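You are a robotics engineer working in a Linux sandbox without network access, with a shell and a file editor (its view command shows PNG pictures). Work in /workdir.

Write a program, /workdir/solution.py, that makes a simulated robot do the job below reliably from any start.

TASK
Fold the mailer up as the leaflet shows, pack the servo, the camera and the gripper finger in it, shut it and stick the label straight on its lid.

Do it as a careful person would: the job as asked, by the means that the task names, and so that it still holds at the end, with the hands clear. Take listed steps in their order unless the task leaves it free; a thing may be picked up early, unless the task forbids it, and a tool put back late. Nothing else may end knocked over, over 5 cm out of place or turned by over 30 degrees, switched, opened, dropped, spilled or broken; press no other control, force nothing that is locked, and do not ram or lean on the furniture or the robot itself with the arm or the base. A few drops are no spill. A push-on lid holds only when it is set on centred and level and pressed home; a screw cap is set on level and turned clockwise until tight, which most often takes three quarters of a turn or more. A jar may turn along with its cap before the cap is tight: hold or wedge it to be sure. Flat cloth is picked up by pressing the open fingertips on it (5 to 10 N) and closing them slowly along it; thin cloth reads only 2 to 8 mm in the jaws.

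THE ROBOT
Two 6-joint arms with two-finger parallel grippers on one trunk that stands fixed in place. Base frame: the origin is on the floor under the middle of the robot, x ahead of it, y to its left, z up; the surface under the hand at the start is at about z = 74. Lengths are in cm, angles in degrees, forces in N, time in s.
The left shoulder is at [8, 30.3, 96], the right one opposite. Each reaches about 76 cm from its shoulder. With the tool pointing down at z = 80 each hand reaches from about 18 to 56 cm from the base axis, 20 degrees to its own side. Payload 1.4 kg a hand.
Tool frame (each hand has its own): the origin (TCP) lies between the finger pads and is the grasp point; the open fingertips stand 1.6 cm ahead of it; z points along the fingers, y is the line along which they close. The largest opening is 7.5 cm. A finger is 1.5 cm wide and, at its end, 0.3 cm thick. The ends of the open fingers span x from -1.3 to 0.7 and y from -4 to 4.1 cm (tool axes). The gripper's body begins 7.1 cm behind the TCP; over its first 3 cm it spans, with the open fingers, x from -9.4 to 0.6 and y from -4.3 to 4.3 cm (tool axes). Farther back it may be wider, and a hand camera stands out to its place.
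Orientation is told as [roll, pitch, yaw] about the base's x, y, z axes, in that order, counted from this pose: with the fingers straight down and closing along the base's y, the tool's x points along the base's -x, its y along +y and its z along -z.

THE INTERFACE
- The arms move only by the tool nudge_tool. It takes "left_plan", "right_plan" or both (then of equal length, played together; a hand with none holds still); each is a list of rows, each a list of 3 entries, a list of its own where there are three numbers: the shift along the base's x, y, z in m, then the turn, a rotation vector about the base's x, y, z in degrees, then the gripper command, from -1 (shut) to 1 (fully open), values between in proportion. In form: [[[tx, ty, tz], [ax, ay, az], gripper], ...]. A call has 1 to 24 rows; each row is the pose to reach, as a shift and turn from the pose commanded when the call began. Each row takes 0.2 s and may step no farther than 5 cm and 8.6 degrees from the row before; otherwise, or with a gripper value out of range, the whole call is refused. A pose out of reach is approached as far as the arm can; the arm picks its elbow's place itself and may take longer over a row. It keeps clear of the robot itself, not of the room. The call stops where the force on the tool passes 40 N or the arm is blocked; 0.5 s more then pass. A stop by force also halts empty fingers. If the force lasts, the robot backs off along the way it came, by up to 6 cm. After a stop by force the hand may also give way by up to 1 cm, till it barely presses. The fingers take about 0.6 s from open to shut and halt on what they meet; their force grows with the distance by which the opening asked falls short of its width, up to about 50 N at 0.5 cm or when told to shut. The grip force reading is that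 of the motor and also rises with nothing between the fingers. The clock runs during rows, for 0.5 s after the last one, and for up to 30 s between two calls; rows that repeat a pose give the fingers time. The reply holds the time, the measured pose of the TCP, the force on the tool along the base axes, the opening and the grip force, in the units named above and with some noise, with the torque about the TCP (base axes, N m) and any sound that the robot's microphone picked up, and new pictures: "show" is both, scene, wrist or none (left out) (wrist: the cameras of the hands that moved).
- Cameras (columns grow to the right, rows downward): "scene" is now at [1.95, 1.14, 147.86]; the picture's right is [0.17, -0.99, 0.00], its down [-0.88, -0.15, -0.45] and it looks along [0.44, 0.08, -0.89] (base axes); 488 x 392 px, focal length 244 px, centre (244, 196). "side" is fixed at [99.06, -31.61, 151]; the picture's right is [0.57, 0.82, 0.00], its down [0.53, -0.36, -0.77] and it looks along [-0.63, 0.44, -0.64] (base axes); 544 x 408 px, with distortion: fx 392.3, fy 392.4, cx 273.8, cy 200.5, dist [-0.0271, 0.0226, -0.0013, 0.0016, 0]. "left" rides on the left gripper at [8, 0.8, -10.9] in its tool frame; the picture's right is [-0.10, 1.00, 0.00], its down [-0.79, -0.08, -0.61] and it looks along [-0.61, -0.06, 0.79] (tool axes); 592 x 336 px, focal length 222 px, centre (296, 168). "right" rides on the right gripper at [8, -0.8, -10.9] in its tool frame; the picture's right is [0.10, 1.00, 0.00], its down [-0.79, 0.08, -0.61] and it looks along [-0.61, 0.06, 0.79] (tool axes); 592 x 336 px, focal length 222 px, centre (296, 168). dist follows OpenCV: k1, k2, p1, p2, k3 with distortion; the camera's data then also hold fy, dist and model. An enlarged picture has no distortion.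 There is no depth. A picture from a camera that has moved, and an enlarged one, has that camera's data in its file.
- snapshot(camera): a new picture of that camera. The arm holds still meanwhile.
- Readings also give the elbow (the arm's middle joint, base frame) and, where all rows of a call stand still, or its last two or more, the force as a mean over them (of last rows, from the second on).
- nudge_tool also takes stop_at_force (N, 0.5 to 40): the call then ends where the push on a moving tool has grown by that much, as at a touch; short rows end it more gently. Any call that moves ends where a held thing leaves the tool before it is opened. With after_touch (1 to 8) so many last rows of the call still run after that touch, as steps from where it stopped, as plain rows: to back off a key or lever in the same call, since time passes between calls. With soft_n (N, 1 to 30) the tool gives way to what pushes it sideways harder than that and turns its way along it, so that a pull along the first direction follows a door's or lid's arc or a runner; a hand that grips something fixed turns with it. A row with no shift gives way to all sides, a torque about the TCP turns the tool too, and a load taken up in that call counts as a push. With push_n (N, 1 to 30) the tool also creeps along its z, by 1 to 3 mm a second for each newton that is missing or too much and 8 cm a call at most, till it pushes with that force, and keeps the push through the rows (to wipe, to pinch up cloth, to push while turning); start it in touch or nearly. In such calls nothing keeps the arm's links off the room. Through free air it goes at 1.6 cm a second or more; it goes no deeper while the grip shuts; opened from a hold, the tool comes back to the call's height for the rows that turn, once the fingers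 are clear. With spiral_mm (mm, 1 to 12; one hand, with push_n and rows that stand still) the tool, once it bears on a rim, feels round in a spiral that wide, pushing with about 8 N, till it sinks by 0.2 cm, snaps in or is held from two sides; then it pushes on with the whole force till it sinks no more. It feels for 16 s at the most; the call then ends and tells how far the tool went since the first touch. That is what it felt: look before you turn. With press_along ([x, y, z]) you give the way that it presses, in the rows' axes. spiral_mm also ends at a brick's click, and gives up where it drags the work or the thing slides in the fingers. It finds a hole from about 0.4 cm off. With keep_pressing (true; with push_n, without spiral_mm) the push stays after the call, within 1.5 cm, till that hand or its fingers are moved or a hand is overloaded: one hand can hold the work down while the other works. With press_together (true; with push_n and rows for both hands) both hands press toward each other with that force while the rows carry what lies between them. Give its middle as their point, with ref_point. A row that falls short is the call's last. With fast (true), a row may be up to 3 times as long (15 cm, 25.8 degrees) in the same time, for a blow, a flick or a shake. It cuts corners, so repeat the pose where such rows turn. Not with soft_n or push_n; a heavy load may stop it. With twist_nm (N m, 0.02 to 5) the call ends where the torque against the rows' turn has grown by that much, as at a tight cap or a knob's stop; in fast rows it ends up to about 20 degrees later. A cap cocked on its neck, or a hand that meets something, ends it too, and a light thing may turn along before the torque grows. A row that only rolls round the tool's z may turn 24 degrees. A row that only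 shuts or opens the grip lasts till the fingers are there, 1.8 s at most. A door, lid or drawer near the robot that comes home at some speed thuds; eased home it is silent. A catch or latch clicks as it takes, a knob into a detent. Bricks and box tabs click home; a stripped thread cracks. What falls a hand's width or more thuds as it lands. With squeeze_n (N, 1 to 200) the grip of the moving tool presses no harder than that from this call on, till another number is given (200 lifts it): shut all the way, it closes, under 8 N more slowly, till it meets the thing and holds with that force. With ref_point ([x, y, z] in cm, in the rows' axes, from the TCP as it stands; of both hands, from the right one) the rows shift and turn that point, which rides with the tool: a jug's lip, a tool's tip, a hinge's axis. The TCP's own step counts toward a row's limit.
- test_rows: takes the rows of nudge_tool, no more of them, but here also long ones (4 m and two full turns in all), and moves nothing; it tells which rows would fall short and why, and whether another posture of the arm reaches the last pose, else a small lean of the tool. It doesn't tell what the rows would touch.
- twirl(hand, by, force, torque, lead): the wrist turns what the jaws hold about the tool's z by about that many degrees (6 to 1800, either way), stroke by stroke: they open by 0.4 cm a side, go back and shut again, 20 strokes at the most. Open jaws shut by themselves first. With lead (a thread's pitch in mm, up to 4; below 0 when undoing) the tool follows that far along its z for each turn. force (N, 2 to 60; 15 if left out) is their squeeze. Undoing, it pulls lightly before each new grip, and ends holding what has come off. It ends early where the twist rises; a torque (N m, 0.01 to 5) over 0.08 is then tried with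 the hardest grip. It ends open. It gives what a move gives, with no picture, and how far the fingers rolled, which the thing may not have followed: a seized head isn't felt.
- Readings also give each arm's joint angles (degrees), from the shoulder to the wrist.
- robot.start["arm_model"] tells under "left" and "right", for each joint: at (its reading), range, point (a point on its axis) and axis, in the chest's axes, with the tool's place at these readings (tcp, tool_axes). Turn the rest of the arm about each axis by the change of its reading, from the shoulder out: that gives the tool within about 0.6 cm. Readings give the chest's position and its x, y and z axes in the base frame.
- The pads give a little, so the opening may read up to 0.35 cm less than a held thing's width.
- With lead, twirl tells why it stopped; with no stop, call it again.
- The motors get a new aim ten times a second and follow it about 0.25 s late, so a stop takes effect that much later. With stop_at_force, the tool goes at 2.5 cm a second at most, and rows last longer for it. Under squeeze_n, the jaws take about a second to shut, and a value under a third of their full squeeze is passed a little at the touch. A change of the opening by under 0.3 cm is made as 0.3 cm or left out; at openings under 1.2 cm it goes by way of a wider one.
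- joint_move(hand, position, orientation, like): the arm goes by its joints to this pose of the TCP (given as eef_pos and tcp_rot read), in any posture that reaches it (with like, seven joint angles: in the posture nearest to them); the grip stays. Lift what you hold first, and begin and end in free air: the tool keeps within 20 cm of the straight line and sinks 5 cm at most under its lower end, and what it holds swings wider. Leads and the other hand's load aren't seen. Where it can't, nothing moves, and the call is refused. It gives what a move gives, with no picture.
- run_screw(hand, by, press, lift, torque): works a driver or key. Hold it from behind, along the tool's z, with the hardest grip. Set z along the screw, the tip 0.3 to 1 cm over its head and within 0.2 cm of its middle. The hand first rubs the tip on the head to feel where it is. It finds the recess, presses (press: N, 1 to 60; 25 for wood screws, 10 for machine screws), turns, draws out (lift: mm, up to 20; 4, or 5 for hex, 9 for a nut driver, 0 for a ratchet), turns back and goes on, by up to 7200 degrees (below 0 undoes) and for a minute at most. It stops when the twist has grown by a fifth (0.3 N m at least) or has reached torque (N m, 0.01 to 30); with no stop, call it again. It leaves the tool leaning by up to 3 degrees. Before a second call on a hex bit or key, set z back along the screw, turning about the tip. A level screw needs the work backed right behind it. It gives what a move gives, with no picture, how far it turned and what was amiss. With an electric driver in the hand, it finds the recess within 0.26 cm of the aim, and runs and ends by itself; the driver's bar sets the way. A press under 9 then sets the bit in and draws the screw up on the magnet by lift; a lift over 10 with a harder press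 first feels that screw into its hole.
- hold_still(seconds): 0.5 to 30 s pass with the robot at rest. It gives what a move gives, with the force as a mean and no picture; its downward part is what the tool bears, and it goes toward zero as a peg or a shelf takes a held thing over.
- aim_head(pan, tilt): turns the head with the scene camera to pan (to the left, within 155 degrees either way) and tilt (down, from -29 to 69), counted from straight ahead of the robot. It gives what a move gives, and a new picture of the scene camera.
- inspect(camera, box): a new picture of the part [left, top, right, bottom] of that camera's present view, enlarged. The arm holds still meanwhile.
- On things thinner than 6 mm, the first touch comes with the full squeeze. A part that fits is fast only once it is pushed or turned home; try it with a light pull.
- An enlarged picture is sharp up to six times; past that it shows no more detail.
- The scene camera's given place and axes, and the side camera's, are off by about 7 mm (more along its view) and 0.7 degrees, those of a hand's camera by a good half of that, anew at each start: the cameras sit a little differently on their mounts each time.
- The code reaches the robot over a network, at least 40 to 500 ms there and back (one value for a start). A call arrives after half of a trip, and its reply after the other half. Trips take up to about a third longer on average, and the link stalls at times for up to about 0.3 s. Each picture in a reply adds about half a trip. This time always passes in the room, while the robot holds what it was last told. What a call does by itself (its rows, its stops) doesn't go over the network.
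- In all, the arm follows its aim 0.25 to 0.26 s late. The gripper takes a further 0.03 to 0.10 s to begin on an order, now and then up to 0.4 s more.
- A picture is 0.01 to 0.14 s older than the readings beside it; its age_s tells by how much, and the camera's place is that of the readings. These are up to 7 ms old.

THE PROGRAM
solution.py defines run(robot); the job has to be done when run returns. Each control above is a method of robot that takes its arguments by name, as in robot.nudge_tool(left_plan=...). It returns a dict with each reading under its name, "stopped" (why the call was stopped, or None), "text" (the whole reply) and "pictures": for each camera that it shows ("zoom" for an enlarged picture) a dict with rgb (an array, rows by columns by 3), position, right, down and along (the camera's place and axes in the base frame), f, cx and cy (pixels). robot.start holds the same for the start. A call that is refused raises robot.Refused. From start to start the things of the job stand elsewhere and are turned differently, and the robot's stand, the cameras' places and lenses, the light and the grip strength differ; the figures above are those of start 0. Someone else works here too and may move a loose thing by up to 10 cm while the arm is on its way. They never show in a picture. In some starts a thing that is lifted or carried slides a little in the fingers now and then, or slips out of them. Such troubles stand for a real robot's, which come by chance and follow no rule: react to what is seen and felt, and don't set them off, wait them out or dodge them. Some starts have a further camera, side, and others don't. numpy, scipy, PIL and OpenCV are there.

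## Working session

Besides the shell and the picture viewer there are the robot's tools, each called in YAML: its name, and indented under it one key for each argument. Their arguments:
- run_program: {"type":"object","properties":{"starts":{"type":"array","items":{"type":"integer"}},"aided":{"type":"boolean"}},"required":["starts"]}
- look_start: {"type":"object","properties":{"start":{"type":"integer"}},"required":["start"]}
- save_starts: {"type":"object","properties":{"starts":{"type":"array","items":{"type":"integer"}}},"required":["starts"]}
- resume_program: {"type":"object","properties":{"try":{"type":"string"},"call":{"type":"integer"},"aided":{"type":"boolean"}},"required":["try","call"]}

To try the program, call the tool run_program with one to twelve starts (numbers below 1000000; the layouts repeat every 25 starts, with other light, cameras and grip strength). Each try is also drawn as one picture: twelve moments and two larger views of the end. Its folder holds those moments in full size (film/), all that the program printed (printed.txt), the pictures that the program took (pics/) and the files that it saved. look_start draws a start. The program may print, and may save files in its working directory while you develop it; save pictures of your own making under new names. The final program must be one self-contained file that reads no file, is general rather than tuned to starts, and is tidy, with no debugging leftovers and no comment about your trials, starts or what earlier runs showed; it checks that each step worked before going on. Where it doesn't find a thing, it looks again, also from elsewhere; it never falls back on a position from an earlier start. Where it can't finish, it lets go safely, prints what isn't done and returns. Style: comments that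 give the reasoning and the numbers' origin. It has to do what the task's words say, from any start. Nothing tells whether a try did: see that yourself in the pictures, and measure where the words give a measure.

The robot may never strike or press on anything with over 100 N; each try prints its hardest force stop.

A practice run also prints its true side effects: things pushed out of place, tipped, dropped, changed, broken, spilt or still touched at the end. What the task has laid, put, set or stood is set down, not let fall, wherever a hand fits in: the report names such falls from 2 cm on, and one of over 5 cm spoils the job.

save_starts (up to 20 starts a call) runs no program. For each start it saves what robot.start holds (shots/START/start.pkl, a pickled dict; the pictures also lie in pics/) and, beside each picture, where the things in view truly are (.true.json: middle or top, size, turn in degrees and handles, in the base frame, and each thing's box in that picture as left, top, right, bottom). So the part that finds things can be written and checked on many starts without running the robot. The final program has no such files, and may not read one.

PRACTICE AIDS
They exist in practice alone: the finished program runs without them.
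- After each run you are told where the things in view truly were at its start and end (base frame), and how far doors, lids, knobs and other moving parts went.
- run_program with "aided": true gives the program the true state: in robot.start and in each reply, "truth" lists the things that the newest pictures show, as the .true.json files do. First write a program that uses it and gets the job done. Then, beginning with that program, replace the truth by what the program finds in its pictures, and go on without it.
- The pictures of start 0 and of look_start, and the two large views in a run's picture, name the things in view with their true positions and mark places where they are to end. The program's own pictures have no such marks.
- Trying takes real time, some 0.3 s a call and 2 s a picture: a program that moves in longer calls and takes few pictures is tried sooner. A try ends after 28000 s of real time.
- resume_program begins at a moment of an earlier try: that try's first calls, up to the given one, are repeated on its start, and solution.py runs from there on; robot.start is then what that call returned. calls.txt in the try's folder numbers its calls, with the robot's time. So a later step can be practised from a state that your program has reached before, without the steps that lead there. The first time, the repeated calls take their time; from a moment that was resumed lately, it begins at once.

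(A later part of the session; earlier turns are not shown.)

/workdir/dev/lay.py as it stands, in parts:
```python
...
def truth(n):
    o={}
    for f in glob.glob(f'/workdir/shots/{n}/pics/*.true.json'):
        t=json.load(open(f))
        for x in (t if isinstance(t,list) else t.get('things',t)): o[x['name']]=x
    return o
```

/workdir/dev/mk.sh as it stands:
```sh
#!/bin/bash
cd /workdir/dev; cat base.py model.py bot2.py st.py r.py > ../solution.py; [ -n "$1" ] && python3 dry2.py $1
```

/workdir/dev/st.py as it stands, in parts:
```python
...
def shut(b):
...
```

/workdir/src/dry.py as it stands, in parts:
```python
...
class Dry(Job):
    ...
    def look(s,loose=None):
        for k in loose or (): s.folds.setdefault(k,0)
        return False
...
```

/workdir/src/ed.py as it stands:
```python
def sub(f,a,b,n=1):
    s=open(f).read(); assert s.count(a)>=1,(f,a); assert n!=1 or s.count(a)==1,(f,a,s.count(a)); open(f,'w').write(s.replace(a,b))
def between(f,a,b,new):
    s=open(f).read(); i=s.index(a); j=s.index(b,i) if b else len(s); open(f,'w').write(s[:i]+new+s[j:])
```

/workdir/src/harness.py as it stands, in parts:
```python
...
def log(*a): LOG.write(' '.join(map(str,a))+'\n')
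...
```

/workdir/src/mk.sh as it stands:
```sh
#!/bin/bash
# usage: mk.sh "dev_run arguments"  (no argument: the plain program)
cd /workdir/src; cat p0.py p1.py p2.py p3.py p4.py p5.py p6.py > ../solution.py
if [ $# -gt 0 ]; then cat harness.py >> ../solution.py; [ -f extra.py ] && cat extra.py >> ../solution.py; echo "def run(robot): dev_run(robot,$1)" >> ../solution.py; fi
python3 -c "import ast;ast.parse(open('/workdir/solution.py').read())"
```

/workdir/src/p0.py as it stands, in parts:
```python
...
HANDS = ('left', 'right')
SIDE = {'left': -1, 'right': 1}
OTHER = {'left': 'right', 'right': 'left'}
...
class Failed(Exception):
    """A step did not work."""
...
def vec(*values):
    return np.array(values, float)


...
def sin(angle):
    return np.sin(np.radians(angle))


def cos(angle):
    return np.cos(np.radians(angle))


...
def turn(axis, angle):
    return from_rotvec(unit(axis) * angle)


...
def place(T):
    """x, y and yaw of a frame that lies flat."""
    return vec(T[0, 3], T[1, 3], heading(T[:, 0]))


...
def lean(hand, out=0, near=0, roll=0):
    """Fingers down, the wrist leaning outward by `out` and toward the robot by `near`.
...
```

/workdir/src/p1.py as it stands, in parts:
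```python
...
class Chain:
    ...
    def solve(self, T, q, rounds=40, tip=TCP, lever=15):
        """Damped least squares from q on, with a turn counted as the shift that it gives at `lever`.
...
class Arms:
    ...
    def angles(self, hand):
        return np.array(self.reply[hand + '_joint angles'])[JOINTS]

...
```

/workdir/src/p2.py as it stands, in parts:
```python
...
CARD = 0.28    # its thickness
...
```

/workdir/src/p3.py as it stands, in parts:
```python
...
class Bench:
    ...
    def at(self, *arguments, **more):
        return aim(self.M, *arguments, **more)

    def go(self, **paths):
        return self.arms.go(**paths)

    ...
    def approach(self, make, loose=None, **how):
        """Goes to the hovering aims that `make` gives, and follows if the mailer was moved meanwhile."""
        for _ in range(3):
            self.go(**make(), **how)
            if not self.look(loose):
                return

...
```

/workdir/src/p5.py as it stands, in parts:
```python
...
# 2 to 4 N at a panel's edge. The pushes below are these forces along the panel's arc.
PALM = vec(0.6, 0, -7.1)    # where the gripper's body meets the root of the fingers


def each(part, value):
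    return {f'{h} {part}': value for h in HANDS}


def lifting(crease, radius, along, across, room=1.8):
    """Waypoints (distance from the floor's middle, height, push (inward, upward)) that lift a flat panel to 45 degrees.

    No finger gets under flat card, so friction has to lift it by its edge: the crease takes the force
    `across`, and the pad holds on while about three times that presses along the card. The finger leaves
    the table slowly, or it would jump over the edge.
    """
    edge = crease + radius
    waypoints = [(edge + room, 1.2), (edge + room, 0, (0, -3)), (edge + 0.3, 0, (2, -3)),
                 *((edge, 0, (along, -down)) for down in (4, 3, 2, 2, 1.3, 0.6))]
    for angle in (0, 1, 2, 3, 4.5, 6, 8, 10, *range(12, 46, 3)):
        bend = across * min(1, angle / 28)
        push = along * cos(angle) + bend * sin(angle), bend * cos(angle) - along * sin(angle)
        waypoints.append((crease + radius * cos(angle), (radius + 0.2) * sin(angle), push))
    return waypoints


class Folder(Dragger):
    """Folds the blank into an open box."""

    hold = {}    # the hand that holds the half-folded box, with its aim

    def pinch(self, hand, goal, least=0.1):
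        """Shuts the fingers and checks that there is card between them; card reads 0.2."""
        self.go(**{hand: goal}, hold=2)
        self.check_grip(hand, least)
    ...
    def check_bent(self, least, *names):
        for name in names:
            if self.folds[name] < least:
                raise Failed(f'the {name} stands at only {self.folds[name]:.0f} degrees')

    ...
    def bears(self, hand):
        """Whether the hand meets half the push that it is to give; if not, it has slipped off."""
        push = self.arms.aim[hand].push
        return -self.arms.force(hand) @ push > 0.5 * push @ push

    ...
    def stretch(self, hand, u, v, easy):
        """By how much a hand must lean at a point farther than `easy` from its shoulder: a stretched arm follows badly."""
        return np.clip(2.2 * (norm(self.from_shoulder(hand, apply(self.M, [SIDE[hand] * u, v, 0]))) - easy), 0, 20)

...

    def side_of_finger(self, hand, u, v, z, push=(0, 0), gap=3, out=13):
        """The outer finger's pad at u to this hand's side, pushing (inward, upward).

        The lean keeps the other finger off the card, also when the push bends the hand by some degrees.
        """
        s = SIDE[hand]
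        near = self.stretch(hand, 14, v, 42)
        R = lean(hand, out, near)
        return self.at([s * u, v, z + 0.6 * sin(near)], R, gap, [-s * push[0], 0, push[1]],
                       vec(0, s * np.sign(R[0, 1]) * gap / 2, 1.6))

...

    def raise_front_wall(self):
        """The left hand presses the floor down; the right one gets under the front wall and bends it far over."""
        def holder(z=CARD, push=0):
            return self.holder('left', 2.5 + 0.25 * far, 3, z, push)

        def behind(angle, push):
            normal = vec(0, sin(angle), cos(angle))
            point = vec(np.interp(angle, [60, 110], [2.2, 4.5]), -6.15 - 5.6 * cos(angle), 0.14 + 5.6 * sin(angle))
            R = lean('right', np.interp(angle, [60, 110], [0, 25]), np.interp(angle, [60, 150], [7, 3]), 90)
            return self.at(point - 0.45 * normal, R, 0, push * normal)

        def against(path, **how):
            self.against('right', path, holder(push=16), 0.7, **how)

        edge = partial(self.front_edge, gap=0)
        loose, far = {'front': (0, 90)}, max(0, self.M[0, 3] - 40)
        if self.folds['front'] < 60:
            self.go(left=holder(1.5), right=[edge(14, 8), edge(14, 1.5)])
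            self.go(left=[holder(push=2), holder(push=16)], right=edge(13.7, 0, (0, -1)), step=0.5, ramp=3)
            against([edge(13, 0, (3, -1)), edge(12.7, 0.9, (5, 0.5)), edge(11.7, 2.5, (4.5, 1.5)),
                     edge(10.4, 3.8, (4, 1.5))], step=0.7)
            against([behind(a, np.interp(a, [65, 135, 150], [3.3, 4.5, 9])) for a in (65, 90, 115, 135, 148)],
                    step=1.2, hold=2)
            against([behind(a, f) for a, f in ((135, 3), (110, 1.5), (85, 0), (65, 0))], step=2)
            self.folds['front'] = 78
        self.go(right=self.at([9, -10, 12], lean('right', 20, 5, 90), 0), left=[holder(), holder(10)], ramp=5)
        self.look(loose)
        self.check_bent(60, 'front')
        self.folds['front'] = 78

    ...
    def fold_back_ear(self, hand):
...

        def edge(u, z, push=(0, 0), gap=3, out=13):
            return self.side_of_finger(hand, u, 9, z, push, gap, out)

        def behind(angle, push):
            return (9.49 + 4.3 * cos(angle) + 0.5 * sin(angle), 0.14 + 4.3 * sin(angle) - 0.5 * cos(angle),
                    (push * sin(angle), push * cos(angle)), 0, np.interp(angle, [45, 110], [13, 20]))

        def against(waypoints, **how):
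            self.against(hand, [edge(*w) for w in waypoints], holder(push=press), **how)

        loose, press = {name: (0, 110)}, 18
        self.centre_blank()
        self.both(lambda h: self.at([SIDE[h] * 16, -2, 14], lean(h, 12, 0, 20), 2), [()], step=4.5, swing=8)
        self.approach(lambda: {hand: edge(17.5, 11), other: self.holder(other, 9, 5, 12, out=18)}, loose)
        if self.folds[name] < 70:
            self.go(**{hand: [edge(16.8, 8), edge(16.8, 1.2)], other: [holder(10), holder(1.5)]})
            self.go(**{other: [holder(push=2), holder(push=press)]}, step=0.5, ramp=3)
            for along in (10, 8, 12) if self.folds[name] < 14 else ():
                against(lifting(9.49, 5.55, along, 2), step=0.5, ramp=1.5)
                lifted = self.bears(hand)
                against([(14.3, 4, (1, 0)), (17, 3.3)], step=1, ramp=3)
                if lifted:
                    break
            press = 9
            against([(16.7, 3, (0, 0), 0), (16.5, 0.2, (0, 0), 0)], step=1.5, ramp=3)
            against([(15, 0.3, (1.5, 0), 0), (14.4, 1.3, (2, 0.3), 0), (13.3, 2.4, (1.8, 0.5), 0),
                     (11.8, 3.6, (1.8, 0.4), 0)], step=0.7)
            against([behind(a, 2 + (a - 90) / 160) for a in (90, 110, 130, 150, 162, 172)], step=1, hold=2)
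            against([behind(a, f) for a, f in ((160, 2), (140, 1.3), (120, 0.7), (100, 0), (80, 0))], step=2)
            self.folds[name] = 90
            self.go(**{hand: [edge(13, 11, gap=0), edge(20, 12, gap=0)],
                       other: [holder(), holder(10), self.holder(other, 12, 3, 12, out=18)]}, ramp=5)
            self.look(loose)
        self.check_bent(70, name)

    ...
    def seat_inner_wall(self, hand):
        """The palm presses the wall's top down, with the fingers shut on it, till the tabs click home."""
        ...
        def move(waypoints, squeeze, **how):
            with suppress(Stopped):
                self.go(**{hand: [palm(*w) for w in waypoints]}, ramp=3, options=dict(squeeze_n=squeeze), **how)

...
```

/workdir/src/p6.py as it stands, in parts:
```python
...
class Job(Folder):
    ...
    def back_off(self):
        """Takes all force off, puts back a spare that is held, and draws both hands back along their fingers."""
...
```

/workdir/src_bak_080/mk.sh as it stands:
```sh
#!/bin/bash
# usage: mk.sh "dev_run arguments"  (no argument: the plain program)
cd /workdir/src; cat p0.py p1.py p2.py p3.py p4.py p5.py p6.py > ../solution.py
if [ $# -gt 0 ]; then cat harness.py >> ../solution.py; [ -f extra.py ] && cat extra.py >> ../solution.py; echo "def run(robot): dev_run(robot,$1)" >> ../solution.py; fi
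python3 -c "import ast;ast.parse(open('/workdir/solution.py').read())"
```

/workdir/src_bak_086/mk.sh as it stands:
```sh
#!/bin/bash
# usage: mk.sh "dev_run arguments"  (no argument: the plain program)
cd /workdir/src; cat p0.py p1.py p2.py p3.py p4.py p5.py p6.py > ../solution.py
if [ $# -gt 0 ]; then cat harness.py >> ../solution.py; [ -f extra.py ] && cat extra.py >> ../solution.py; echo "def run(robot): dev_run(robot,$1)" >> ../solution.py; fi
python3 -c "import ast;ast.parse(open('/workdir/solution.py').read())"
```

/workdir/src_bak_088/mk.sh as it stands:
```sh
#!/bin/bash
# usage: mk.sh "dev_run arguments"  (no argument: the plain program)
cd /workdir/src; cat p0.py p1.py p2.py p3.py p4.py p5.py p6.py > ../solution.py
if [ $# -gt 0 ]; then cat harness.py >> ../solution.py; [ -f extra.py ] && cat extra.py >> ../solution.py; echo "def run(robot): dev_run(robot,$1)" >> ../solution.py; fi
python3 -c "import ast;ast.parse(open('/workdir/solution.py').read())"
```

```bash
cd /workdir/runs; grep -E "push|####|FAILED|Error" 104_start166/log.txt | cut -c1-300
```

```text
#### joint 4
  push 8 lag [-0.4  3.2  1.   3.9 -4.8  0.9] err [5.  8.9] F [-4.4 -0.8 11.6] q [ 39.4  45.5 125.2 -22.6 112.2 -57.5]
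  push 12 lag [-0.3  4.2  1.8  6.1 -6.7  1.6] err [ 7.3 13.4] F [-4.3 -1.3 15.3] q [ 39.4  46.7 125.8 -19.9 110.1 -56.8]
  push 14 lag [-0.3  4.8  2.   7.6 -7.7  2. ] err [ 8.5 15.7] F [-2.7 -1.1 15.3] q [ 39.4  47.3 126.2 -18.6 109.  -56.4]
  push 16 lag [-0.3  5.2  2.1  9.3 -8.7  2.3] err [ 9.6 18. ] F [-3.6 -0.1 17.4] q [ 39.4  47.8 126.5 -17.3 107.9 -56.1]
  push 17 lag [-0.4  5.4  2.1 10.3 -9.2  2.5] err [10.2 19.4] F [-3.2  0.9 17.9] q [ 39.4  48.1 126.7 -16.6 107.4 -55.9]
  push 18 lag [-0.4  5.7  2.5 10.8 -9.6  2.7] err [10.8 20.4] F [-3.3  0.  20.5] q [ 39.4  48.4 126.9 -15.9 106.9 -55.7]
  push 19 lag [ -0.4   5.9   2.6  11.4 -10.2   2.9] err [11.4 21.6] F [-3.4 -0.3 20.3] q [ 39.4  48.7 127.  -15.3 106.3 -55.5]
  push 20 lag [ -0.4   6.1   2.7  11.9 -10.6   3.1] err [11.9 22.5] F [-2.4  1.7 20.1] q [ 39.4  49.  127.2 -14.6 105.8 -55.4]
  push 21 lag [ -0.5   6.4   3.   12.1 -11.1   3.3] err [12.4 23.3] F [-2.9  0.6 21.3] q [ 39.4  49.3 127.4 -13.9 105.3 -55.2]
  push 22 lag [ -0.5   6.6   3.5  12.1 -11.6   3.6] err [13.  24.2] F [-3.3 -0.1 23.1] q [ 39.4  49.5 127.6 -13.3 104.8 -55. ]
  push 23 lag [ -0.5   6.8   3.6  13.1 -12.2   3.8] err [13.5 25.4] F [-3.9  1.4 23.8] q [ 39.4  49.8 127.8 -12.6 104.2 -54.8]
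  push 24 lag [ -0.5   7.1   3.6  13.9 -12.6   4. ] err [14.1 26.6] F [-1.2  2.  25.3] q [ 39.4  50.1 127.9 -11.9 103.7 -54.6]
FAILED a move ended early: stopped in row 4 (right hand): the arm was blocked; the commanded pose is now the measured one stopped in row 4 (right hand): the arm was blocked; the commanded pose is now the measured one
#### slow ramp
  push 1 lag [ 0.   1.5  0.3 -0.8  0.7 -0.2] err [1.3 1.2] F [-2.  -1.1  5.6] q [ 12.8  38.1 117.5   9.2  45.9 -70.6]
  push 24 lag [ 0.   6.3  3.5  5.8 12.6  0.2] err [10.3 20.1] F [ 0.4  0.5 22.9] q [ 12.8  43.9 120.8  14.4  58.1 -70.6]
#### fast ramp
  push 1 lag [ 0.2  1.4  0.4 -0.4  1.   0.1] err [1.4 1.8] F [-0.5  0.   3.7] q [ 12.8  38.1 117.5   9.2  45.9 -70.6]
  push 24 lag [-0.1  6.5  3.3  5.7 12.3  0.1] err [10.2 19.7] F [-1.2 -0.1 23.2] q [ 12.8  43.9 120.8  14.4  58.1 -70.5]
#### holder
  push 1 lag [ 0.2  1.4  0.2 -0.5  0.7 -0.1] err [1.5 1.3] F [-1.1  1.1  1. ] q [21.6 60.2 77.5 21.3 55.3 25.6]
  push 20 lag [ 0.4  6.7  3.5  2.7 12.9 -2.9] err [11.  17.4] F [ 0.4  1.  19.9] q [21.7 66.5 80.6 24.3 67.5 22.7]
#### holder
  push 10 lag [ 0.2  4.1  1.8  0.3  5.8 -1.3] err [5.9 8.1] F [-0.5  0.  10.2] q [21.6 63.2 79.  22.7 61.1 24.2]
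  push 20 lag [ 0.2  7.   3.5  2.  12.  -2.8] err [10.9 16.6] F [ 1.9  0.  21.2] q [21.7 66.5 80.7 24.3 67.5 22.7]
  push 24 lag [ 0.1  8.2  4.2  2.6 14.6 -3.4] err [12.8 19.9] F [-0.2  1.3 22.7] q [21.7 67.8 81.4 24.9 70.1 22.1]
  push 28 lag [ 0.1  9.3  4.6  3.4 17.1 -4. ] err [14.6 23.3] F [ 1.4  0.2 27.9] q [21.7 69.1 82.1 25.6 72.7 21.5]
  push 32 lag [ 0.1 10.1  4.9  4.1 19.6 -4.7] err [16.1 26.4] F [ 0.9 -0.5 28.9] q [21.7 70.3 82.7 26.2 75.3 20.8]
FAILED a move ended early: stopped in row 3 (left hand): the arm was blocked; the commanded pose is now the measured one stopped in row 3 (left hand): the arm was blocked; the commanded pose is now the measured one
```

```bash
cd /workdir/runs; for d in 088_start164 088_start167 088_start166 088_start161; do echo == $d; grep -B3 -m2 "^[0-9].*was blocked" $d/log.txt | cut -c1-250; done; grep -h "was blocked" */log.txt | grep -v FAILED | sed -E 's/.*stopped in/stopped in/; s/; the.*//' | sort | uniq -c | sort -rn | head -30
```

```text
== 088_start164
81 LOOK [ 40.2   0.1 -89.5] err [-0.5 -0.2 -0.5] n 159  {'F': 0}
82   l[-2.3,3.1,1.7] e[0.3,0.1,0.2] F[0,0,0] g00 r[2.3,-14.4,1.3] e[0.1,-0.2,0.1] F[0,0,1] g1.99  
83   l[-2.8,2.6,0] e[-0.3,-0.4,-0.3] F[1,1,21] g00 r[2.7,-14.7,0.2] e[0.5,-0.5,0.2] F[2,-1,5] g1.99  
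86   l[-1.9,2.8,0.7] e[0,0.1,0] F[0,1,0] g00 r[2.6,-11.9,0.5] e[0,0,0] F[0,1,0] g1.99  stopped in row 12 (left hand): the arm was blocked (hand on something outside); the commanded pose is now the 
== 088_start167
113 LOOK [ 41.1  -5.4 -94.2] err [ 0.1 -0.  -0.2] n 158  {'F': 0}
114   l[-2.9,3.1,1.4] e[-0.1,0.1,-0.1] F[0,-1,1] g00 r[2.2,-14.3,1.2] e[0,-0.1,0] F[0,0,0] g2.00  
115   l[-3.4,2.6,0.1] e[-0.6,-0.4,-0.2] F[-2,-1,23] g00 r[2.4,-14.5,0] e[0.2,-0.3,0] F[1,0,4] g2.00  
118   l[-2.8,3.1,0.6] e[0,0,0] F[0,0,0] g00 r[2.4,-12.0,0.3] e[0,0,0] F[-1,1,1] g2.00  stopped in row 12 (left hand): the arm was blocked (hand on something outside); the commanded pose is now the 
--
127 LOOK [ 41.   -5.6 -94.2] err [ 0.1 -0.1 -0.2] n 160  {'F': 0}
128   l[-2.9,2.8,1.7] e[-0.1,-0.2,0.2] F[0,0,0] g00 r[2.3,-14.3,1.1] e[0.1,-0.1,-0.1] F[0,-1,2] g2.00  
129   l[-3.4,2.1,0] e[-0.7,-0.9,-0.3] F[-1,1,22] g00 r[2.6,-14.6,0] e[0.4,-0.4,0] F[1,-1,4] g2.00  
132   l[-2.6,2.7,0.6] e[0,0,0] F[-1,-1,1] g00 r[2.5,-11.9,0.3] e[0,0,0] F[-1,1,0] g2.00  MAI(40.9,-5.7,0.2,-94) stopped in row 12 (left hand): the arm was blocked (hand on something outside); the commanded pose is now the 
== 088_start166
120 LOOK [ 45.7   1.8 -89.4] err [-0.6  0.  -0.4] n 154  {'F': 2}
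121   l[-3.8,3.0,1.5] e[0.1,0,0] F[0,1,0] g00 r[2.1,-14.3,1.1] e[-0.1,-0.1,-0.1] F[0,-1,1] g2.00  
122   l[-4.1,2.5,-0.1] e[-0.2,-0.5,-0.4] F[-1,2,21] g00 r[2.3,-14.4,0.3] e[0.1,-0.2,0.3] F[1,0,6] g2.00  
125   l[-3.5,2.5,0.7] e[0,0,0] F[-1,-1,0] g00 r[2.4,-11.6,0.7] e[0,0,0] F[-1,0,1] g2.00  stopped in row 12 (left hand): the arm was blocked (hand on something outside); the commanded pose is now the 
--
134 LOOK [ 45.8   1.7 -89.2] err [-0.6  0.  -0.2] n 155  {'F': 1}
135   l[-3.8,3.0,1.4] e[0.2,0,-0.1] F[0,-1,1] g00 r[2.3,-14.2,1.1] e[0.1,0,-0.1] F[0,-1,1] g2.00  
136   l[-4.1,2.6,-0.1] e[-0.1,-0.4,-0.4] F[-1,0,21] g00 r[2.4,-14.4,0.2] e[0.2,-0.2,0.2] F[0,0,5] g2.00  
139   l[-3.6,2.7,0.6] e[0,0,0] F[-1,-1,0] g00 r[2.5,-11.6,0.7] e[0,0,0] F[-1,0,0] g2.00  stopped in row 12 (left hand): the arm was blocked (hand on something outside); the commanded pose is now the 
== 088_start161
115 LOOK [ 39.2  -4.1 -90.9] err [-0.1  0.2  0.1] n 163  {'F': 1}
116   l[-2.2,2.9,1.7] e[0.3,-0.1,0.2] F[0,0,0] g00 r[2.3,-14.3,1.0] e[0.1,-0.1,-0.2] F[0,1,1] g1.99  
117   l[-2.8,2.7,0] e[-0.3,-0.3,-0.3] F[0,-1,20] g00 r[2.4,-14.5,0] e[0.2,-0.3,0] F[0,0,5] g1.99  
120   l[-2.0,2.6,0.7] e[0,0,0] F[0,-1,0] g00 r[1.9,-12.0,0.1] e[0,0,0] F[0,0,-1] g1.99  stopped in row 12 (left hand): the arm was blocked (hand on something outside); the commanded pose is now the 
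--
129 LOOK [ 39.2  -4.  -91.1] err [-0.   0.2 -0.1] n 165  {'F': 1}
130   l[-2.4,2.9,1.5] e[0.1,-0.1,0] F[0,0,0] g00 r[2.3,-14.2,1.2] e[0.1,0,0] F[0,0,0] g1.99  
131   l[-2.8,2.5,-0.1] e[-0.3,-0.5,-0.3] F[0,-1,21] g00 r[2.4,-14.3,-0.1] e[0.2,-0.1,-0.1] F[0,-1,4] g1.99  
134   l[-2.0,2.3,0.6] e[0,0,0] F[0,0,1] g00 r[2.0,-11.9,0.1] e[0,0,0] F[0,0,0] g1.99  stopped in row 12 (left hand): the arm was blocked (hand on something outside); the commanded pose is now the 
     14 stopped in row 12 (left hand): the arm was blocked (hand on something outside)
      9 stopped in row 17 (right hand): the arm was blocked
      5 stopped in row 24 (right hand): the arm was blocked
      3 stopped in row 1 (right hand): the arm was blocked
      2 stopped in row 24 (right hand): the arm was blocked (hand on something outside)
      2 stopped in row 16 (left hand): the arm was blocked (hand on something outside)
      1 stopped in row 9 (left hand): the arm was blocked (arm near the robot's body)
      1 stopped in row 7 (left hand): the arm was blocked
      1 stopped in row 3 (left hand): the arm was blocked (hand on something outside)
      1 stopped in row 2 (right hand): the arm was blocked (hand on something outside)
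      1 stopped in row 2 (left hand): the arm was blocked (hand on something outside)
      1 stopped in row 2 (left hand): the arm was blocked
      1 stopped in row 15 (left hand): the arm was blocked
      1 stopped in row 12 (left hand): the arm was blocked (forearm on something outside)
```

```bash
cd /workdir/src; cat > extra.py <<'EOF'
def seat_right(job): job.seat_inner_wall('right')
def seat_left(job): job.seat_inner_wall('left')
def front(self):
    P=self.arms.robot
    def variant(near,H,o0,o1,y0,y1,top=0,hu=2.5,hout=35,u=2.4,down=3,H2=7):
      try:
        def holder(z=CARD, push=0): return self.holder('left', hu, 3, z, push, out=hout)
        def edge(reach, z, push=(0, 0), out=o0, yaw=y0, gap=3):
            R = turn(Z,yaw) @ turn(V,out) @ lean('right', 0, near, 90)
            return self.at([u, -reach, z+0.6*abs(sin(out))], R, gap, [0, *push], vec(0, -np.sign(R[1, 1]) * gap / 2, 1.6))
        def against(ws, **how):
            self.against('right', [edge(*w) for w in ws], holder(push=17), 0.6, **how)
            q=self.arms.model['right'].solve(self.arms.sent['right'],self.arms.angles('right'))[0]
            log('      F',P.truth['mailer front wall']['now'],q-self.arms.angles('right'))
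        log('#### variant',near,H,o0,o1,y0,y1)
        self.approach(lambda: dict(left=self.holder('left', 4, 3, 10), right=edge(13.5, 12)), {'front': (0, 90)})
        self.go(left=holder(1.5), right=[edge(14.2, z) for z in (8, 1.2)])
        self.go(left=[holder(push=2), holder(push=17)], step=0.5, ramp=3)
        against([(14.1,1.2),(14.1,0,(0,-down)),(13.1,0,(2,-down)),(12.8,0,(H,-down))], step=0.5, ramp=1.5)
        against([(12.8,0,(H,-down),o1)], swing=4)
        against([(12.7,0,(H,-down),o1,y1)], swing=4)
        against([(12.7,0,(H2,-1),o1,y1)], swing=4)
        for a in range(6,top+1,4):
            bend=5*min(1,a/20)
            against([(6.15+6.6*cos(a), 6.8*sin(a), (H2*cos(a)+0.5*bend*sin(a), bend*cos(a)-0.2*H2*sin(a)), o1, y1)], step=0.5,hold=1)
        against([(13.2, 1.4+top/15, (2, 0),o1,y1), (14.4, 1.4+top/15,(0,0),o1,y1)], step=1, ramp=3)
        self.go(left=holder(), ramp=5)
      except Failed as e:
        log('FAILED',e); self.back_off()
    variant(16,8,-2,22,-10,12,top=34)
EOF
./mk.sh "resume=[('088_start166',(4,0),'front',5)],tries=1"
```

```text
(no output)
```

resume_program:
  try: "088_start166"
  call: 98
  aided: true

```text
start 166: the program ran to its end; ended at 211 s after 18 calls; force stops 0; side effects: none; picture: runs/105_start166/film.png
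truly, at the start (base frame, cm): mailer middle [47.6, -10.9, 74.1], turned -113.0 degrees; servo middle [41.4, 41.0, 74.9], turned 12.0 degrees; mailer inside top [48.0, -11.1, 74.3], turned -113.0 degrees; camera middle [39.4, 15.8, 74.9], turned 131.0 degrees; gripper finger middle [53.7, 34.1, 74.9], turned -50.0 degrees; label middle [56.3, -36.9, 81.5], turned -120.0 degrees; mailer right inner wall middle [39.7, -30.0, 74.1], turned to 0.0 degrees (shut 90.0, open 0.0); mailer right wall top middle [41.1, -26.6, 74.1], turned to 0.0 degrees (shut 90.0, open 0.0); mailer left front ear middle [43.6, 4.0, 74.1], turned to -0.0 degrees (shut 90.0, open 0.0); mailer right outer wall middle [42.5, -23.1, 74.1], turned to 0.0 degrees (shut 90.0, open 0.0); mailer right front ear middle [34.2, -18.6, 74.1], turned to -0.0 degrees (shut 90.0, open 0.0); mailer right back ear middle [51.6, -25.8, 74.1], turned to 0.0 degrees (shut 90.0, open 0.0); mailer front wall middle [38.8, -7.3, 74.1], turned to 0.0 degrees (shut 90.0, open 0.0); label feeder middle [60.0, -39.0, 77.7], turned -120.0 degrees; mailer left wall top middle [54.1, 4.8, 74.1], turned to 0.0 degrees (shut 90.0, open 0.0); mailer left inner wall middle [55.6, 8.2, 74.1], turned to 0.0 degrees (shut 90.0, open 0.0)
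truly, at the end (base frame, cm): mailer middle [46.1, 1.9, 74.1], turned -90.0 degrees; servo middle [41.4, 41.0, 74.9], turned 12.0 degrees; mailer inside top [46.5, 1.9, 74.3], turned -90.0 degrees; camera middle [35.5, 33.7, 74.9], turned -150.0 degrees; gripper finger middle [53.7, 34.1, 74.9], turned -50.0 degrees; label middle [56.3, -36.9, 81.5], turned -120.0 degrees; mailer front wall middle [36.7, 1.9, 75.1], turned to 16.5 degrees (shut 90.0, open 0.0); mailer back wall middle [55.6, 1.8, 74.2], turned to 0.0 degrees (shut 90.0, open 0.0); mailer left outer wall middle [46.2, 15.1, 74.2], turned to 0.5 degrees (shut 90.0, open 0.0); mailer right front ear middle [36.7, -10.3, 75.1], turned to 0.0 degrees (shut 90.0, open 0.0); mailer left back ear middle [55.6, 14.0, 74.2], turned to 0.2 degrees (shut 90.0, open 0.0); mailer left wall top middle [46.2, 18.8, 74.2], turned to 1.2 degrees (shut 90.0, open 0.0); mailer left front ear middle [36.9, 14.2, 75.1], turned to 0.0 degrees (shut 90.0, open 0.0); mailer left inner wall middle [46.2, 21.8, 76.3], turned to 37.5 degrees (shut 90.0, open 0.0); mailer right outer wall middle [46.0, -11.4, 74.2], turned to 1.5 degrees (shut 90.0, open 0.0); mailer lid middle [65.0, 1.7, 74.2], turned to -0.0 degrees (shut 90.0, open 0.0)
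truly, parts that move: mailer right inner wall turns from 90 (shut) to 0 (open) degrees: 0 at the start, 0 to 50.5 on the way, 50.5 at the end; mailer right wall top turns from 90 (shut) to 0 (open) degrees: 0 at the start, 0 to 1.3 on the way, 1.3 at the end; mailer left front ear turns from 90 (shut) to 0 (open) degrees: -0 at the start, -0 to -0 on the way, 0 at the end; mailer right outer wall turns from 90 (shut) to 0 (open) degrees: 0 at the start, 0 to 1.5 on the way, 1.5 at the end; mailer right front ear turns from 90 (shut) to 0 (open) degrees: -0 at the start, -0 to -0 on the way, 0 at the end; mailer right back ear turns from 90 (shut) to 0 (open) degrees: 0 at the start, 0 to 0 on the way, 0 at the end; mailer front wall turns from 90 (shut) to 0 (open) degrees: 0 at the start, 0 to 40.9 on the way, 16.5 at the end; mailer left wall top turns from 90 (shut) to 0 (open) degrees: 0 at the start, 0 to 1.2 on the way, 1.2 at the end
```

```bash
cd /workdir/runs; grep -vE "g3.01  $|g00  $|LOOK" 105_start166/log.txt | cut -c1-200 | sed -z 's/\n      F/ ==> F/g'
```

```text
RESUME ('088_start166', (4, 0), 'front', 5) 0.09999999999999432
=== special 21:01:16
#### variant 16 8 -2 22 -10 12
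99   l[-3.8,2.8,10.2] e[0.2,-0.2,0.2] F[-1,-4,0] g00 r[2.5,-13.5,12.0] e[0.1,0,0] F[2,-2,0] g3.01  MAI(46.0,1.9,0.2,-91) SER(41.4,41.0,0.9,12) CAM(35.5,33.7,0.9,-150) GRI(53.7,34.1,0.9,-50) LAB(56.3,-
103   l[-2.6,2.2,-0.1] e[-0.1,-0.8,-0.4] F[-1,3,18] g00 r[2.7,-12.4,0.5] e[0.3,0.4,0.4] F[2,-9,4] g3.07   ==> F -0.0 [-1.8  1.2 -1.3 -6.8  4.6 -1.4]
104   l[-2.6,2.2,-0.1] e[-0.1,-0.8,-0.4] F[0,3,17] g00 r[2.8,-12.4,0.6] e[0.4,0.4,0.4] F[0,-7,2] g3.06  F=4  ==> F 3.9 [-1.7 -0.1 -0.5 -6.8  4.5 -1.2]
105   l[-2.6,2.2,-0.1] e[-0.1,-0.8,-0.4] F[-1,2,17] g00 r[2.7,-12.3,0.5] e[0.3,0.4,0.3] F[0,-9,5] g3.06   ==> F 3.6 [-1.8  0.  -1.1 -6.   4.7 -2.7]
106   l[-2.6,2.2,-0.1] e[-0.1,-0.8,-0.3] F[-1,3,17] g00 r[2.7,-12.4,0.5] e[0.3,0.3,0.3] F[0,-7,3] g3.06   ==> F 3.6 [-1.6 -0.4 -1.2 -5.9  4.1 -2.5]
107   l[-2.6,2.2,-0.1] e[-0.1,-0.8,-0.3] F[-1,5,17] g00 r[2.7,-12.3,0.8] e[0.3,0.4,-0.2] F[-1,-7,-1] g3.07   ==> F 4.5 [-1.5 -2.1 -1.8 -6.3  4.2 -2.3]
108   l[-2.6,2.1,-0.1] e[-0.1,-0.9,-0.4] F[0,4,18] g00 r[2.7,-12.2,1.2] e[0.3,0.4,-0.2] F[0,-7,-3] g3.07  F=8  ==> F 8.0 [-1.6 -2.5 -2.2 -6.8  4.1 -2.4]
109   l[-2.6,2.2,-0.1] e[-0.1,-0.8,-0.4] F[0,3,17] g00 r[2.7,-12.1,1.8] e[0.3,0.5,-0.1] F[0,-6,-3] g3.07  F=13  ==> F 13.1 [-1.4 -2.5 -2.2 -7.5  4.4 -2.3]
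110   l[-2.6,2.2,-0.1] e[-0.1,-0.8,-0.3] F[1,5,18] g00 r[2.6,-11.8,2.5] e[0.2,0.6,0.2] F[0,-7,-3] g3.07  F=20  ==> F 19.9 [-1.4 -2.3 -2.2 -8.7  4.3 -2.2]
111   l[-2.6,2.2,-0.1] e[-0.1,-0.8,-0.3] F[0,2,16] g00 r[2.7,-11.7,3.0] e[0.3,0.6,0.2] F[2,-8,-3] g3.07  F=24  ==> F 24.0 [-1.4 -2.3 -2.4 -8.6  4.3 -2.2]
112   l[-2.6,2.2,-0.1] e[-0.1,-0.8,-0.3] F[0,4,17] g00 r[2.7,-11.3,3.6] e[0.3,0.8,0.4] F[2,-8,-2] g3.07  F=31  ==> F 30.6 [-1.4 -1.8 -2.7 -8.1  4.2 -2.1]
113   l[-2.6,2.2,0] e[-0.1,-0.8,-0.3] F[0,2,17] g00 r[2.6,-11.1,4.0] e[0.2,0.7,0.4] F[3,-7,-1] g3.07  F=34  ==> F 34.2 [-1.4 -1.7 -3.1 -7.1  3.8 -2.3]
114   l[-2.6,2.2,-0.1] e[-0.1,-0.8,-0.3] F[-1,3,18] g00 r[2.5,-10.7,4.5] e[0.1,1.0,0.5] F[2,-5,0] g3.06  F=41  ==> F 40.9 [-1.5 -1.5 -2.8 -6.8  3.3 -2.2]
115   l[-2.7,2.5,0] e[-0.2,-0.5,-0.3] F[0,0,17] g00 r[2.5,-14.3,3.9] e[0.1,0.1,0] F[-1,1,0] g3.01  F=16  ==> F 16.5 [ 0.4 -0.7  0.5 -0.5  0.1  0.3]
=== end 21:02:23
```

```bash
cd /workdir/src; python3 - <<'EOF'
from ed import sub,between
between('p5.py','def lifting(','class Folder(','''def prying(crease, radius, along, across, room=1.8):
    """Four moves that lift a flat panel to 42 degrees, as waypoints for side_of_finger.

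    No finger gets under flat card. So one corner of its tip presses on the card's edge, with the force `along`.
    The finger then rocks onto its other corner, whereby friction lifts the edge by 0.4 cm, and twists
    that corner under it. From there on it is a wedge, against a crease that takes the force `across`.
    """
    def raised_by(angle):
        bend = across * min(1, angle / 15)
        push = along * cos(angle) + bend * sin(angle), bend * cos(angle) - along * sin(angle)
        return crease + (radius - 0.1) * cos(angle), (radius + 0.2) * sin(angle), push, 22, 12

    edge = crease + radius
    return ([(edge + room, 1.2, (0, 0), -2, -10), (edge + room, 0, (0, -3), -2, -10),
             (edge + 0.3, 0, (2, -3), -2, -10), (edge, 0, (along, -3), -2, -10)],
            [(edge, 0, (along, -3), 22, -10), (edge, 0, (along, -3), 22, -10), (edge - 0.1, 0, (along, -3), 22, 12)],
            [raised_by(angle) for angle in range(0, 22, 3)], [raised_by(angle) for angle in range(24, 43, 3)])


''')
between('p5.py','    def side_of_finger(','    def raise_front_wall(','''    def side_of_finger(self, hand, v, u, z, push=(0, 0), near=None, twist=0, gap=3, out=16):
        """The outer finger's pad at u to this hand's side, pushing (inward, upward).

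        The lean outward keeps the other finger off the card. With a twist, the pad's nearer corner leads.
        """
        s = SIDE[hand]
        near = self.stretch(hand, 14, v, 42) if near is None else near
        R = turn(Z, -s * twist) @ lean(hand, out, near)
        return self.at([s * u, v, z + 0.6 * abs(sin(near))], R, gap, [-s * push[0], 0, push[1]],
                       vec(0, s * np.sign(R[0, 1]) * gap / 2, 1.6))

    def bend_inner_walls(self):
        """Squeezes the blank between its two ends, so that they rise, and bends them to 40 degrees.

        While both ends are held, at 21 degrees, the blank is set on its place.
        """
        def edge(h, *waypoint):
            return self.side_of_finger(h, 0, *waypoint)

        def lift(move):
            *first, last = prying(17, 6.6, 7, 3)
            for waypoints in first:
                move(waypoints, **GENTLY)
            if move is squeeze:
                self.M = self.work
                move(waypoints[-1:], step=1, swing=2)
            move(last, **GENTLY)
            move([(22.5, 4.4, (2, 0), 22, 12), (25.4, 4)], step=1)

        def alone(waypoints, **how):
            self.against(hand, [edge(hand, *w) for w in waypoints], self.holder(other, 4, 0, push=press), **how)

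        squeeze = partial(self.both, edge)
        loose = each('inner', (0, 60))
        self.approach(lambda: {h: [edge(h, 25.4, 12), edge(h, 25.4, 3)] for h in HANDS}, loose, step=4.5)
        if max(self.folds[name] for name in loose) < 8:
            lift(squeeze)
            self.folds.update(each('inner', 18))
            self.look(loose)
        # Squeezed in a row, one wall bends more than the other: so each is finished while the blank is held.
        for hand, other in OTHER.items():
            name = f'{hand} inner'
            press = 15 if self.folds[name] < 9 else 9
            self.go(**{hand: [edge(hand, 25.4, 10), edge(hand, 25.4, 10), edge(hand, 25.4, 1.5)],
                       other: [edge(other, 22, 11), self.holder(other, 4, 0, 9), self.holder(other, 4, 0, 1.5)]}, step=4.5)
            self.go(**{other: [self.holder(other, 4, 0, push=2), self.holder(other, 4, 0, push=press)]}, step=0.6, ramp=3)
            if self.folds[name] < 9:
                lift(alone)
            alone([(25.4, 0.4), (23.6, 0.5, (1.5, 0)), (22.6, 2.4, (2.5, 0.5)), (20.6, 3.8, (3, 0.5)),
                   (18.6, 4.4, (3, 0)), (17.4, 4.5, (3, 0))], step=1, hold=1)
            alone([(20.5, 4.4, (1.5, 0)), (23, 4), (25, 5)], step=1.5)
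            self.folds[name] = 40
            self.go(**{hand: edge(hand, 25, 10), other: [self.holder(other, 4, 0), self.holder(other, 4, 0, 10)]}, ramp=5)
        self.look(loose)
        self.check_bent(26, *loose)

    def front_edge(self, reach, z, push=(0, 0), out=0, twist=0, gap=3):
        """Like side_of_finger, for the right hand's nearer finger before the front wall, beside its notch."""
        R = turn(Z, twist) @ turn(V, out) @ lean('right', 0, 7 + 3 * gap, 90)
        return self.at([2.4, -reach, z + 0.6 * abs(sin(out))], R, gap, [0, *push], vec(0, -np.sign(R[1, 1]) * gap / 2, 1.6))

    def lift_front_wall(self):
        """The left hand presses the floor down while the right one pries the front wall up."""
        def holder(z=CARD, push=0):
            return self.holder('left', 2.5, 3, z, push, out=35)

        def against(waypoints, **how):
            self.against('right', [self.front_edge(*w) for w in waypoints], holder(push=17), 0.6, **how)

        for along in (7.5, 9, 8, None):
            self.approach(lambda: dict(left=holder(10), right=self.front_edge(13.5, 12)), {'front': (0, 90)})
            if self.folds['front'] > 7:
                return
            if along:
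                self.go(left=holder(1.5), right=[self.front_edge(14.2, z) for z in (8, 1.2)])
                self.go(left=[holder(push=2), holder(push=17)], step=0.5, ramp=3)
                for waypoints in prying(6.15, 6.65, along, 4, 1.3):
                    against(waypoints, **GENTLY)
                against([(11.6, 4.4, (2, 0), 22, 12), (14.2, 3.8, (0, 0), 10)], step=1, ramp=3)
                self.go(left=holder(), ramp=5)
        raise Failed('the front wall does not lift')

''')
sub('p5.py',"""        def edge(u, z, push=(0, 0), gap=3, out=13):
            return self.side_of_finger(hand, u, 9, z, push, gap, out)

        def behind(angle, push):
            return (9.49 + 4.3 * cos(angle) + 0.5 * sin(angle), 0.14 + 4.3 * sin(angle) - 0.5 * cos(angle),
                    (push * sin(angle), push * cos(angle)), 0, np.interp(angle, [45, 110], [13, 20]))

        def against(waypoints, **how):
            self.against(hand, [edge(*w) for w in waypoints], holder(push=press), **how)

        loose, press = {name: (0, 110)}, 18
""","""        def shut(u, z, push=(0, 0), out=13):
            return edge(u, z, push, gap=0, out=out)

        def behind(angle, push):
            return shut(9.49 + 4.3 * cos(angle) + 0.5 * sin(angle), 0.14 + 4.3 * sin(angle) - 0.5 * cos(angle),
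                        (push * sin(angle), push * cos(angle)), np.interp(angle, [45, 110], [13, 20]))

        def against(path, **how):
            self.against(hand, path, holder(push=press), **how)

        edge = partial(self.side_of_finger, hand, 9)
        loose, press = {name: (0, 110)}, 15
""")
between('p5.py',"            for along in (10, 8, 12) if","            against([behind(a, 2 + (a - 90)","""            for along in (6, 8, 7) if self.folds[name] < 12 else ():
                for waypoints in prying(9.49, 5.55, along, 2):
                    against([edge(*w) for w in waypoints], **GENTLY)
                lifted = self.bears(hand)
                against([edge(14.3, 4, (1, 0), 22, 12), edge(17, 3.3)], step=1, ramp=3)
                if lifted:
                    break
            press = 9
            against([shut(16.7, 3), shut(16.5, 0.2)], step=1.5, ramp=3)
            against([shut(15, 0.3, (1.5, 0)), shut(14.4, 1.3, (2, 0.3)), shut(13.3, 2.4, (1.8, 0.5)),
                     shut(11.8, 3.6, (1.8, 0.4))], step=0.7)
""")
sub('p5.py',"[edge(13, 11, gap=0), edge(20, 12, gap=0)]","[shut(13, 11), shut(20, 12)]")
sub('p5.py',"PALM = vec(0.6, 0, -7.1)    # where the gripper's body meets the root of the fingers\n","PALM = vec(0.6, 0, -7.1)    # where the gripper's body meets the root of the fingers\nGENTLY = dict(step=0.5, swing=4, ramp=1.5)\n")
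EOF
grep -n "side_of_finger\|lifting\|front_edge" p*.py; cat ed.py; cat dry.py | head -80
```

```text
p5.py:16:    """Four moves that lift a flat panel to 42 degrees, as waypoints for side_of_finger.
p5.py:76:    def side_of_finger(self, hand, v, u, z, push=(0, 0), near=None, twist=0, gap=3, out=16):
p5.py:93:            return self.side_of_finger(h, 0, *waypoint)
p5.py:132:    def front_edge(self, reach, z, push=(0, 0), out=0, twist=0, gap=3):
p5.py:133:        """Like side_of_finger, for the right hand's nearer finger before the front wall, beside its notch."""
p5.py:143:            self.against('right', [self.front_edge(*w) for w in waypoints], holder(push=17), 0.6, **how)
p5.py:146:            self.approach(lambda: dict(left=holder(10), right=self.front_edge(13.5, 12)), {'front': (0, 90)})
p5.py:150:                self.go(left=holder(1.5), right=[self.front_edge(14.2, z) for z in (8, 1.2)])
p5.py:172:        edge = partial(self.front_edge, gap=0)
p5.py:258:        edge = partial(self.side_of_finger, hand, 9)
def sub(f,a,b,n=1):
    s=open(f).read(); assert s.count(a)>=1,(f,a); assert n!=1 or s.count(a)==1,(f,a,s.count(a)); open(f,'w').write(s.replace(a,b))
def between(f,a,b,new):
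    s=open(f).read(); i=s.index(a); j=s.index(b,i) if b else len(s); open(f,'w').write(s[:i]+new+s[j:])
# kinematic dry run of the whole job with vision replaced by the truth: dry.py layouts [-v] [-u until]
import sys,os,pickle,time,traceback
sys.path.insert(0,'/workdir/src'); sys.path.insert(0,'/workdir/dev')
import fake
from lay import truth
from scipy.spatial import cKDTree
exec(''.join(open(f'/workdir/src/p{i}.py').read() for i in range(7)))
EDGES=[19.5,20,30,20,21,21,20.5,22,21.5,18,19,18,19.5,19,27,20.5,31.5,20,19.5,19,25,21,25.5,18.5,24.5]
verbose='-v' in sys.argv; until=int(sys.argv[sys.argv.index('-u')+1]) if '-u' in sys.argv else 99
class Dry(Job):
    def calibrate(s,*a):
        if a: return s.park()
        T=s.T; s.M=flat(*T['mailer']['centre'][:2],T['mailer']['yaw']); s.park()
    def survey(s):
        T=s.T; s.edge=EDGES[s.n]; s.spares={k:flat(*T[k]['centre'][:2],T[k]['yaw']) for k in SPARES}; s.label=flat(*T['label']['centre'][:2],T['label']['yaw'],81.5)
        s.fixtures[:,:31]=PLATE
        v=View(s.arms.robot.start['pictures']['scene']); c=v.from_above(ROOM); P=ROOM.points()
        # leaflet: white cells at the back left, extended to the left
        w=cv2.morphologyEx((c['silver']&(c['white'])&(P[...,0]>50)&(P[...,1]>5)).astype(np.uint8),cv2.MORPH_OPEN,np.ones((3,3)))
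        x,y=LEAF[s.n]; s.fixtures*=0; s.raise_fixtures((P[...,0]>x)&(P[...,1]>y)|(P[...,1]>YMAX[s.n]))
    def look(s,loose=None):
        for k in loose or (): s.folds.setdefault(k,0)
        return False
    def find_spare(s,*a): pass
    def find_label(s): pass
    def snap(s,c): pass
    def zoom(s,*a): pass
    def check_grip(s,*a): pass
    def check_packed(s): pass
    def look_at_lid(s):
        s.go(right=s.arms.by_joints('right', s.at([21, -4, 19], lean('right', 14, 12, 90), 7.5), WRIST_DOWN)); return s.folds['lid']>60
    def check_follows(s,*a,**k): pass
    def set_aside(s,name,k):
        was=place(s.spares[name]); Job.set_aside(s,name,k); print('   aside',name,was,'->',place(s.spares[name]))
    def stroke(s,route):
        was=place(s.M); Job.stroke(s,route); print('   stroke',was,'->',place(s.M))
    def take(s,name,way,**k):
        s.cur=name; print('   take',name,way); return Job.take(s,name,way)
    def against(s,*a,**k):
        Job.against(s,*a,**k)
        if s.folds.get('front')==0: s.folds['front']=15
    def bears(s,h): return True
    def seat_inner_wall(s,h):
        s.click=True; Job.seat_inner_wall(s,h)
LEAF={0:(58,10),1:(60,12),2:(73,13),3:(59,14),4:(62,9),5:(64,21),6:(60,2),7:(62,14),8:(63,2),9:(55,11),10:(57,18),11:(55,0),12:(60,11),13:(58,6),14:(69,11),15:(61,8),16:(73,10),17:(58,0),18:(59,11),19:(58,9),20:(66,14),21:(61,7),22:(67,18),23:(57,21),24:(66,13)}
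YMAX=[62,58,55,63,56,70,50,60,49,59,67,48,60,52,59,54,57,48,58,57,63,54,66,70,61]
spot_spare=lambda v,name,lo,hi:(3.5,J.spares[name])
fit_label=lambda v,f,r:(f,1)
spot_held_label=lambda v,f:(f,1)
CLOUD=[]
for o in OUTLINES:
    g=np.stack(np.meshgrid(np.arange(o[:,0].min(),o[:,0].max()+.01,.4),np.arange(o[:,1].min(),o[:,1].max()+.01,.4)),-1).reshape(-1,2)
    CLOUD.append(raised(np.array([p for p in g if cv2.pointPolygonTest(o.astype(np.float32),tuple(map(float,p)),True)>-0.02]),.14))
def watch(h,parts,T,gap):
    out=[]
    if J.label is None: return out
    H=J.heights(0,(),mailer=False)
    for k,p in parts.items():
        u=ROOM.at(H,p); d=(p[:,2]-TABLE-u)[(u>0)&(u!=PLATE)]
        if len(d) and d.min()<0.3 and k not in('upper',): out.append((f'{h[0]} {k}-fixture',d.min()))
        if k not in('fa','fb') and p[:,2].min()<TABLE+1 and k!='upper': out.append((f'{h[0]} {k}-table',p[:,2].min()-TABLE))
    if verbose:
        pts=np.vstack([apply(F,c) for F,c in zip(folded(J.M,J.folds),CLOUD)]); ids=np.concatenate([[i]*len(c) for i,c in enumerate(CLOUD)]); tree=cKDTree(pts)
        for k,p in parts.items():
            if k in('fa','fb'): p=p[np.linalg.norm(p-apply(T,[0,0,1.6]),axis=1)>3+gap/2]
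            d,i=tree.query(p,distance_upper_bound=0.5)
            if d.min()<0.5: out.append((f'{h[0]} {k}-{list(PANELS)[ids[i[d.argmin()]]]}',d.min()))
    return out
for n in eval(sys.argv[1]):
    R=fake.Fake(n); R.watch=watch; R.check='-q' not in sys.argv; J=Dry(R); J.T=truth(n); J.n=n; print('#### layout',n)
    if '-r' in sys.argv: R.rec=[]
    call=J.arms.call
    def c(name,**k):
        r=call(name,**k); J.arms.heard+='click'
        if getattr(J,'cur',None) and r['left_finger_gap']<0.1: J.arms.reply=dict(r,left_finger_gap=3)
        return r
    J.arms.call=c
    try:
        for i,(what,step) in enumerate(J.steps()):
            if i>=until: break
```

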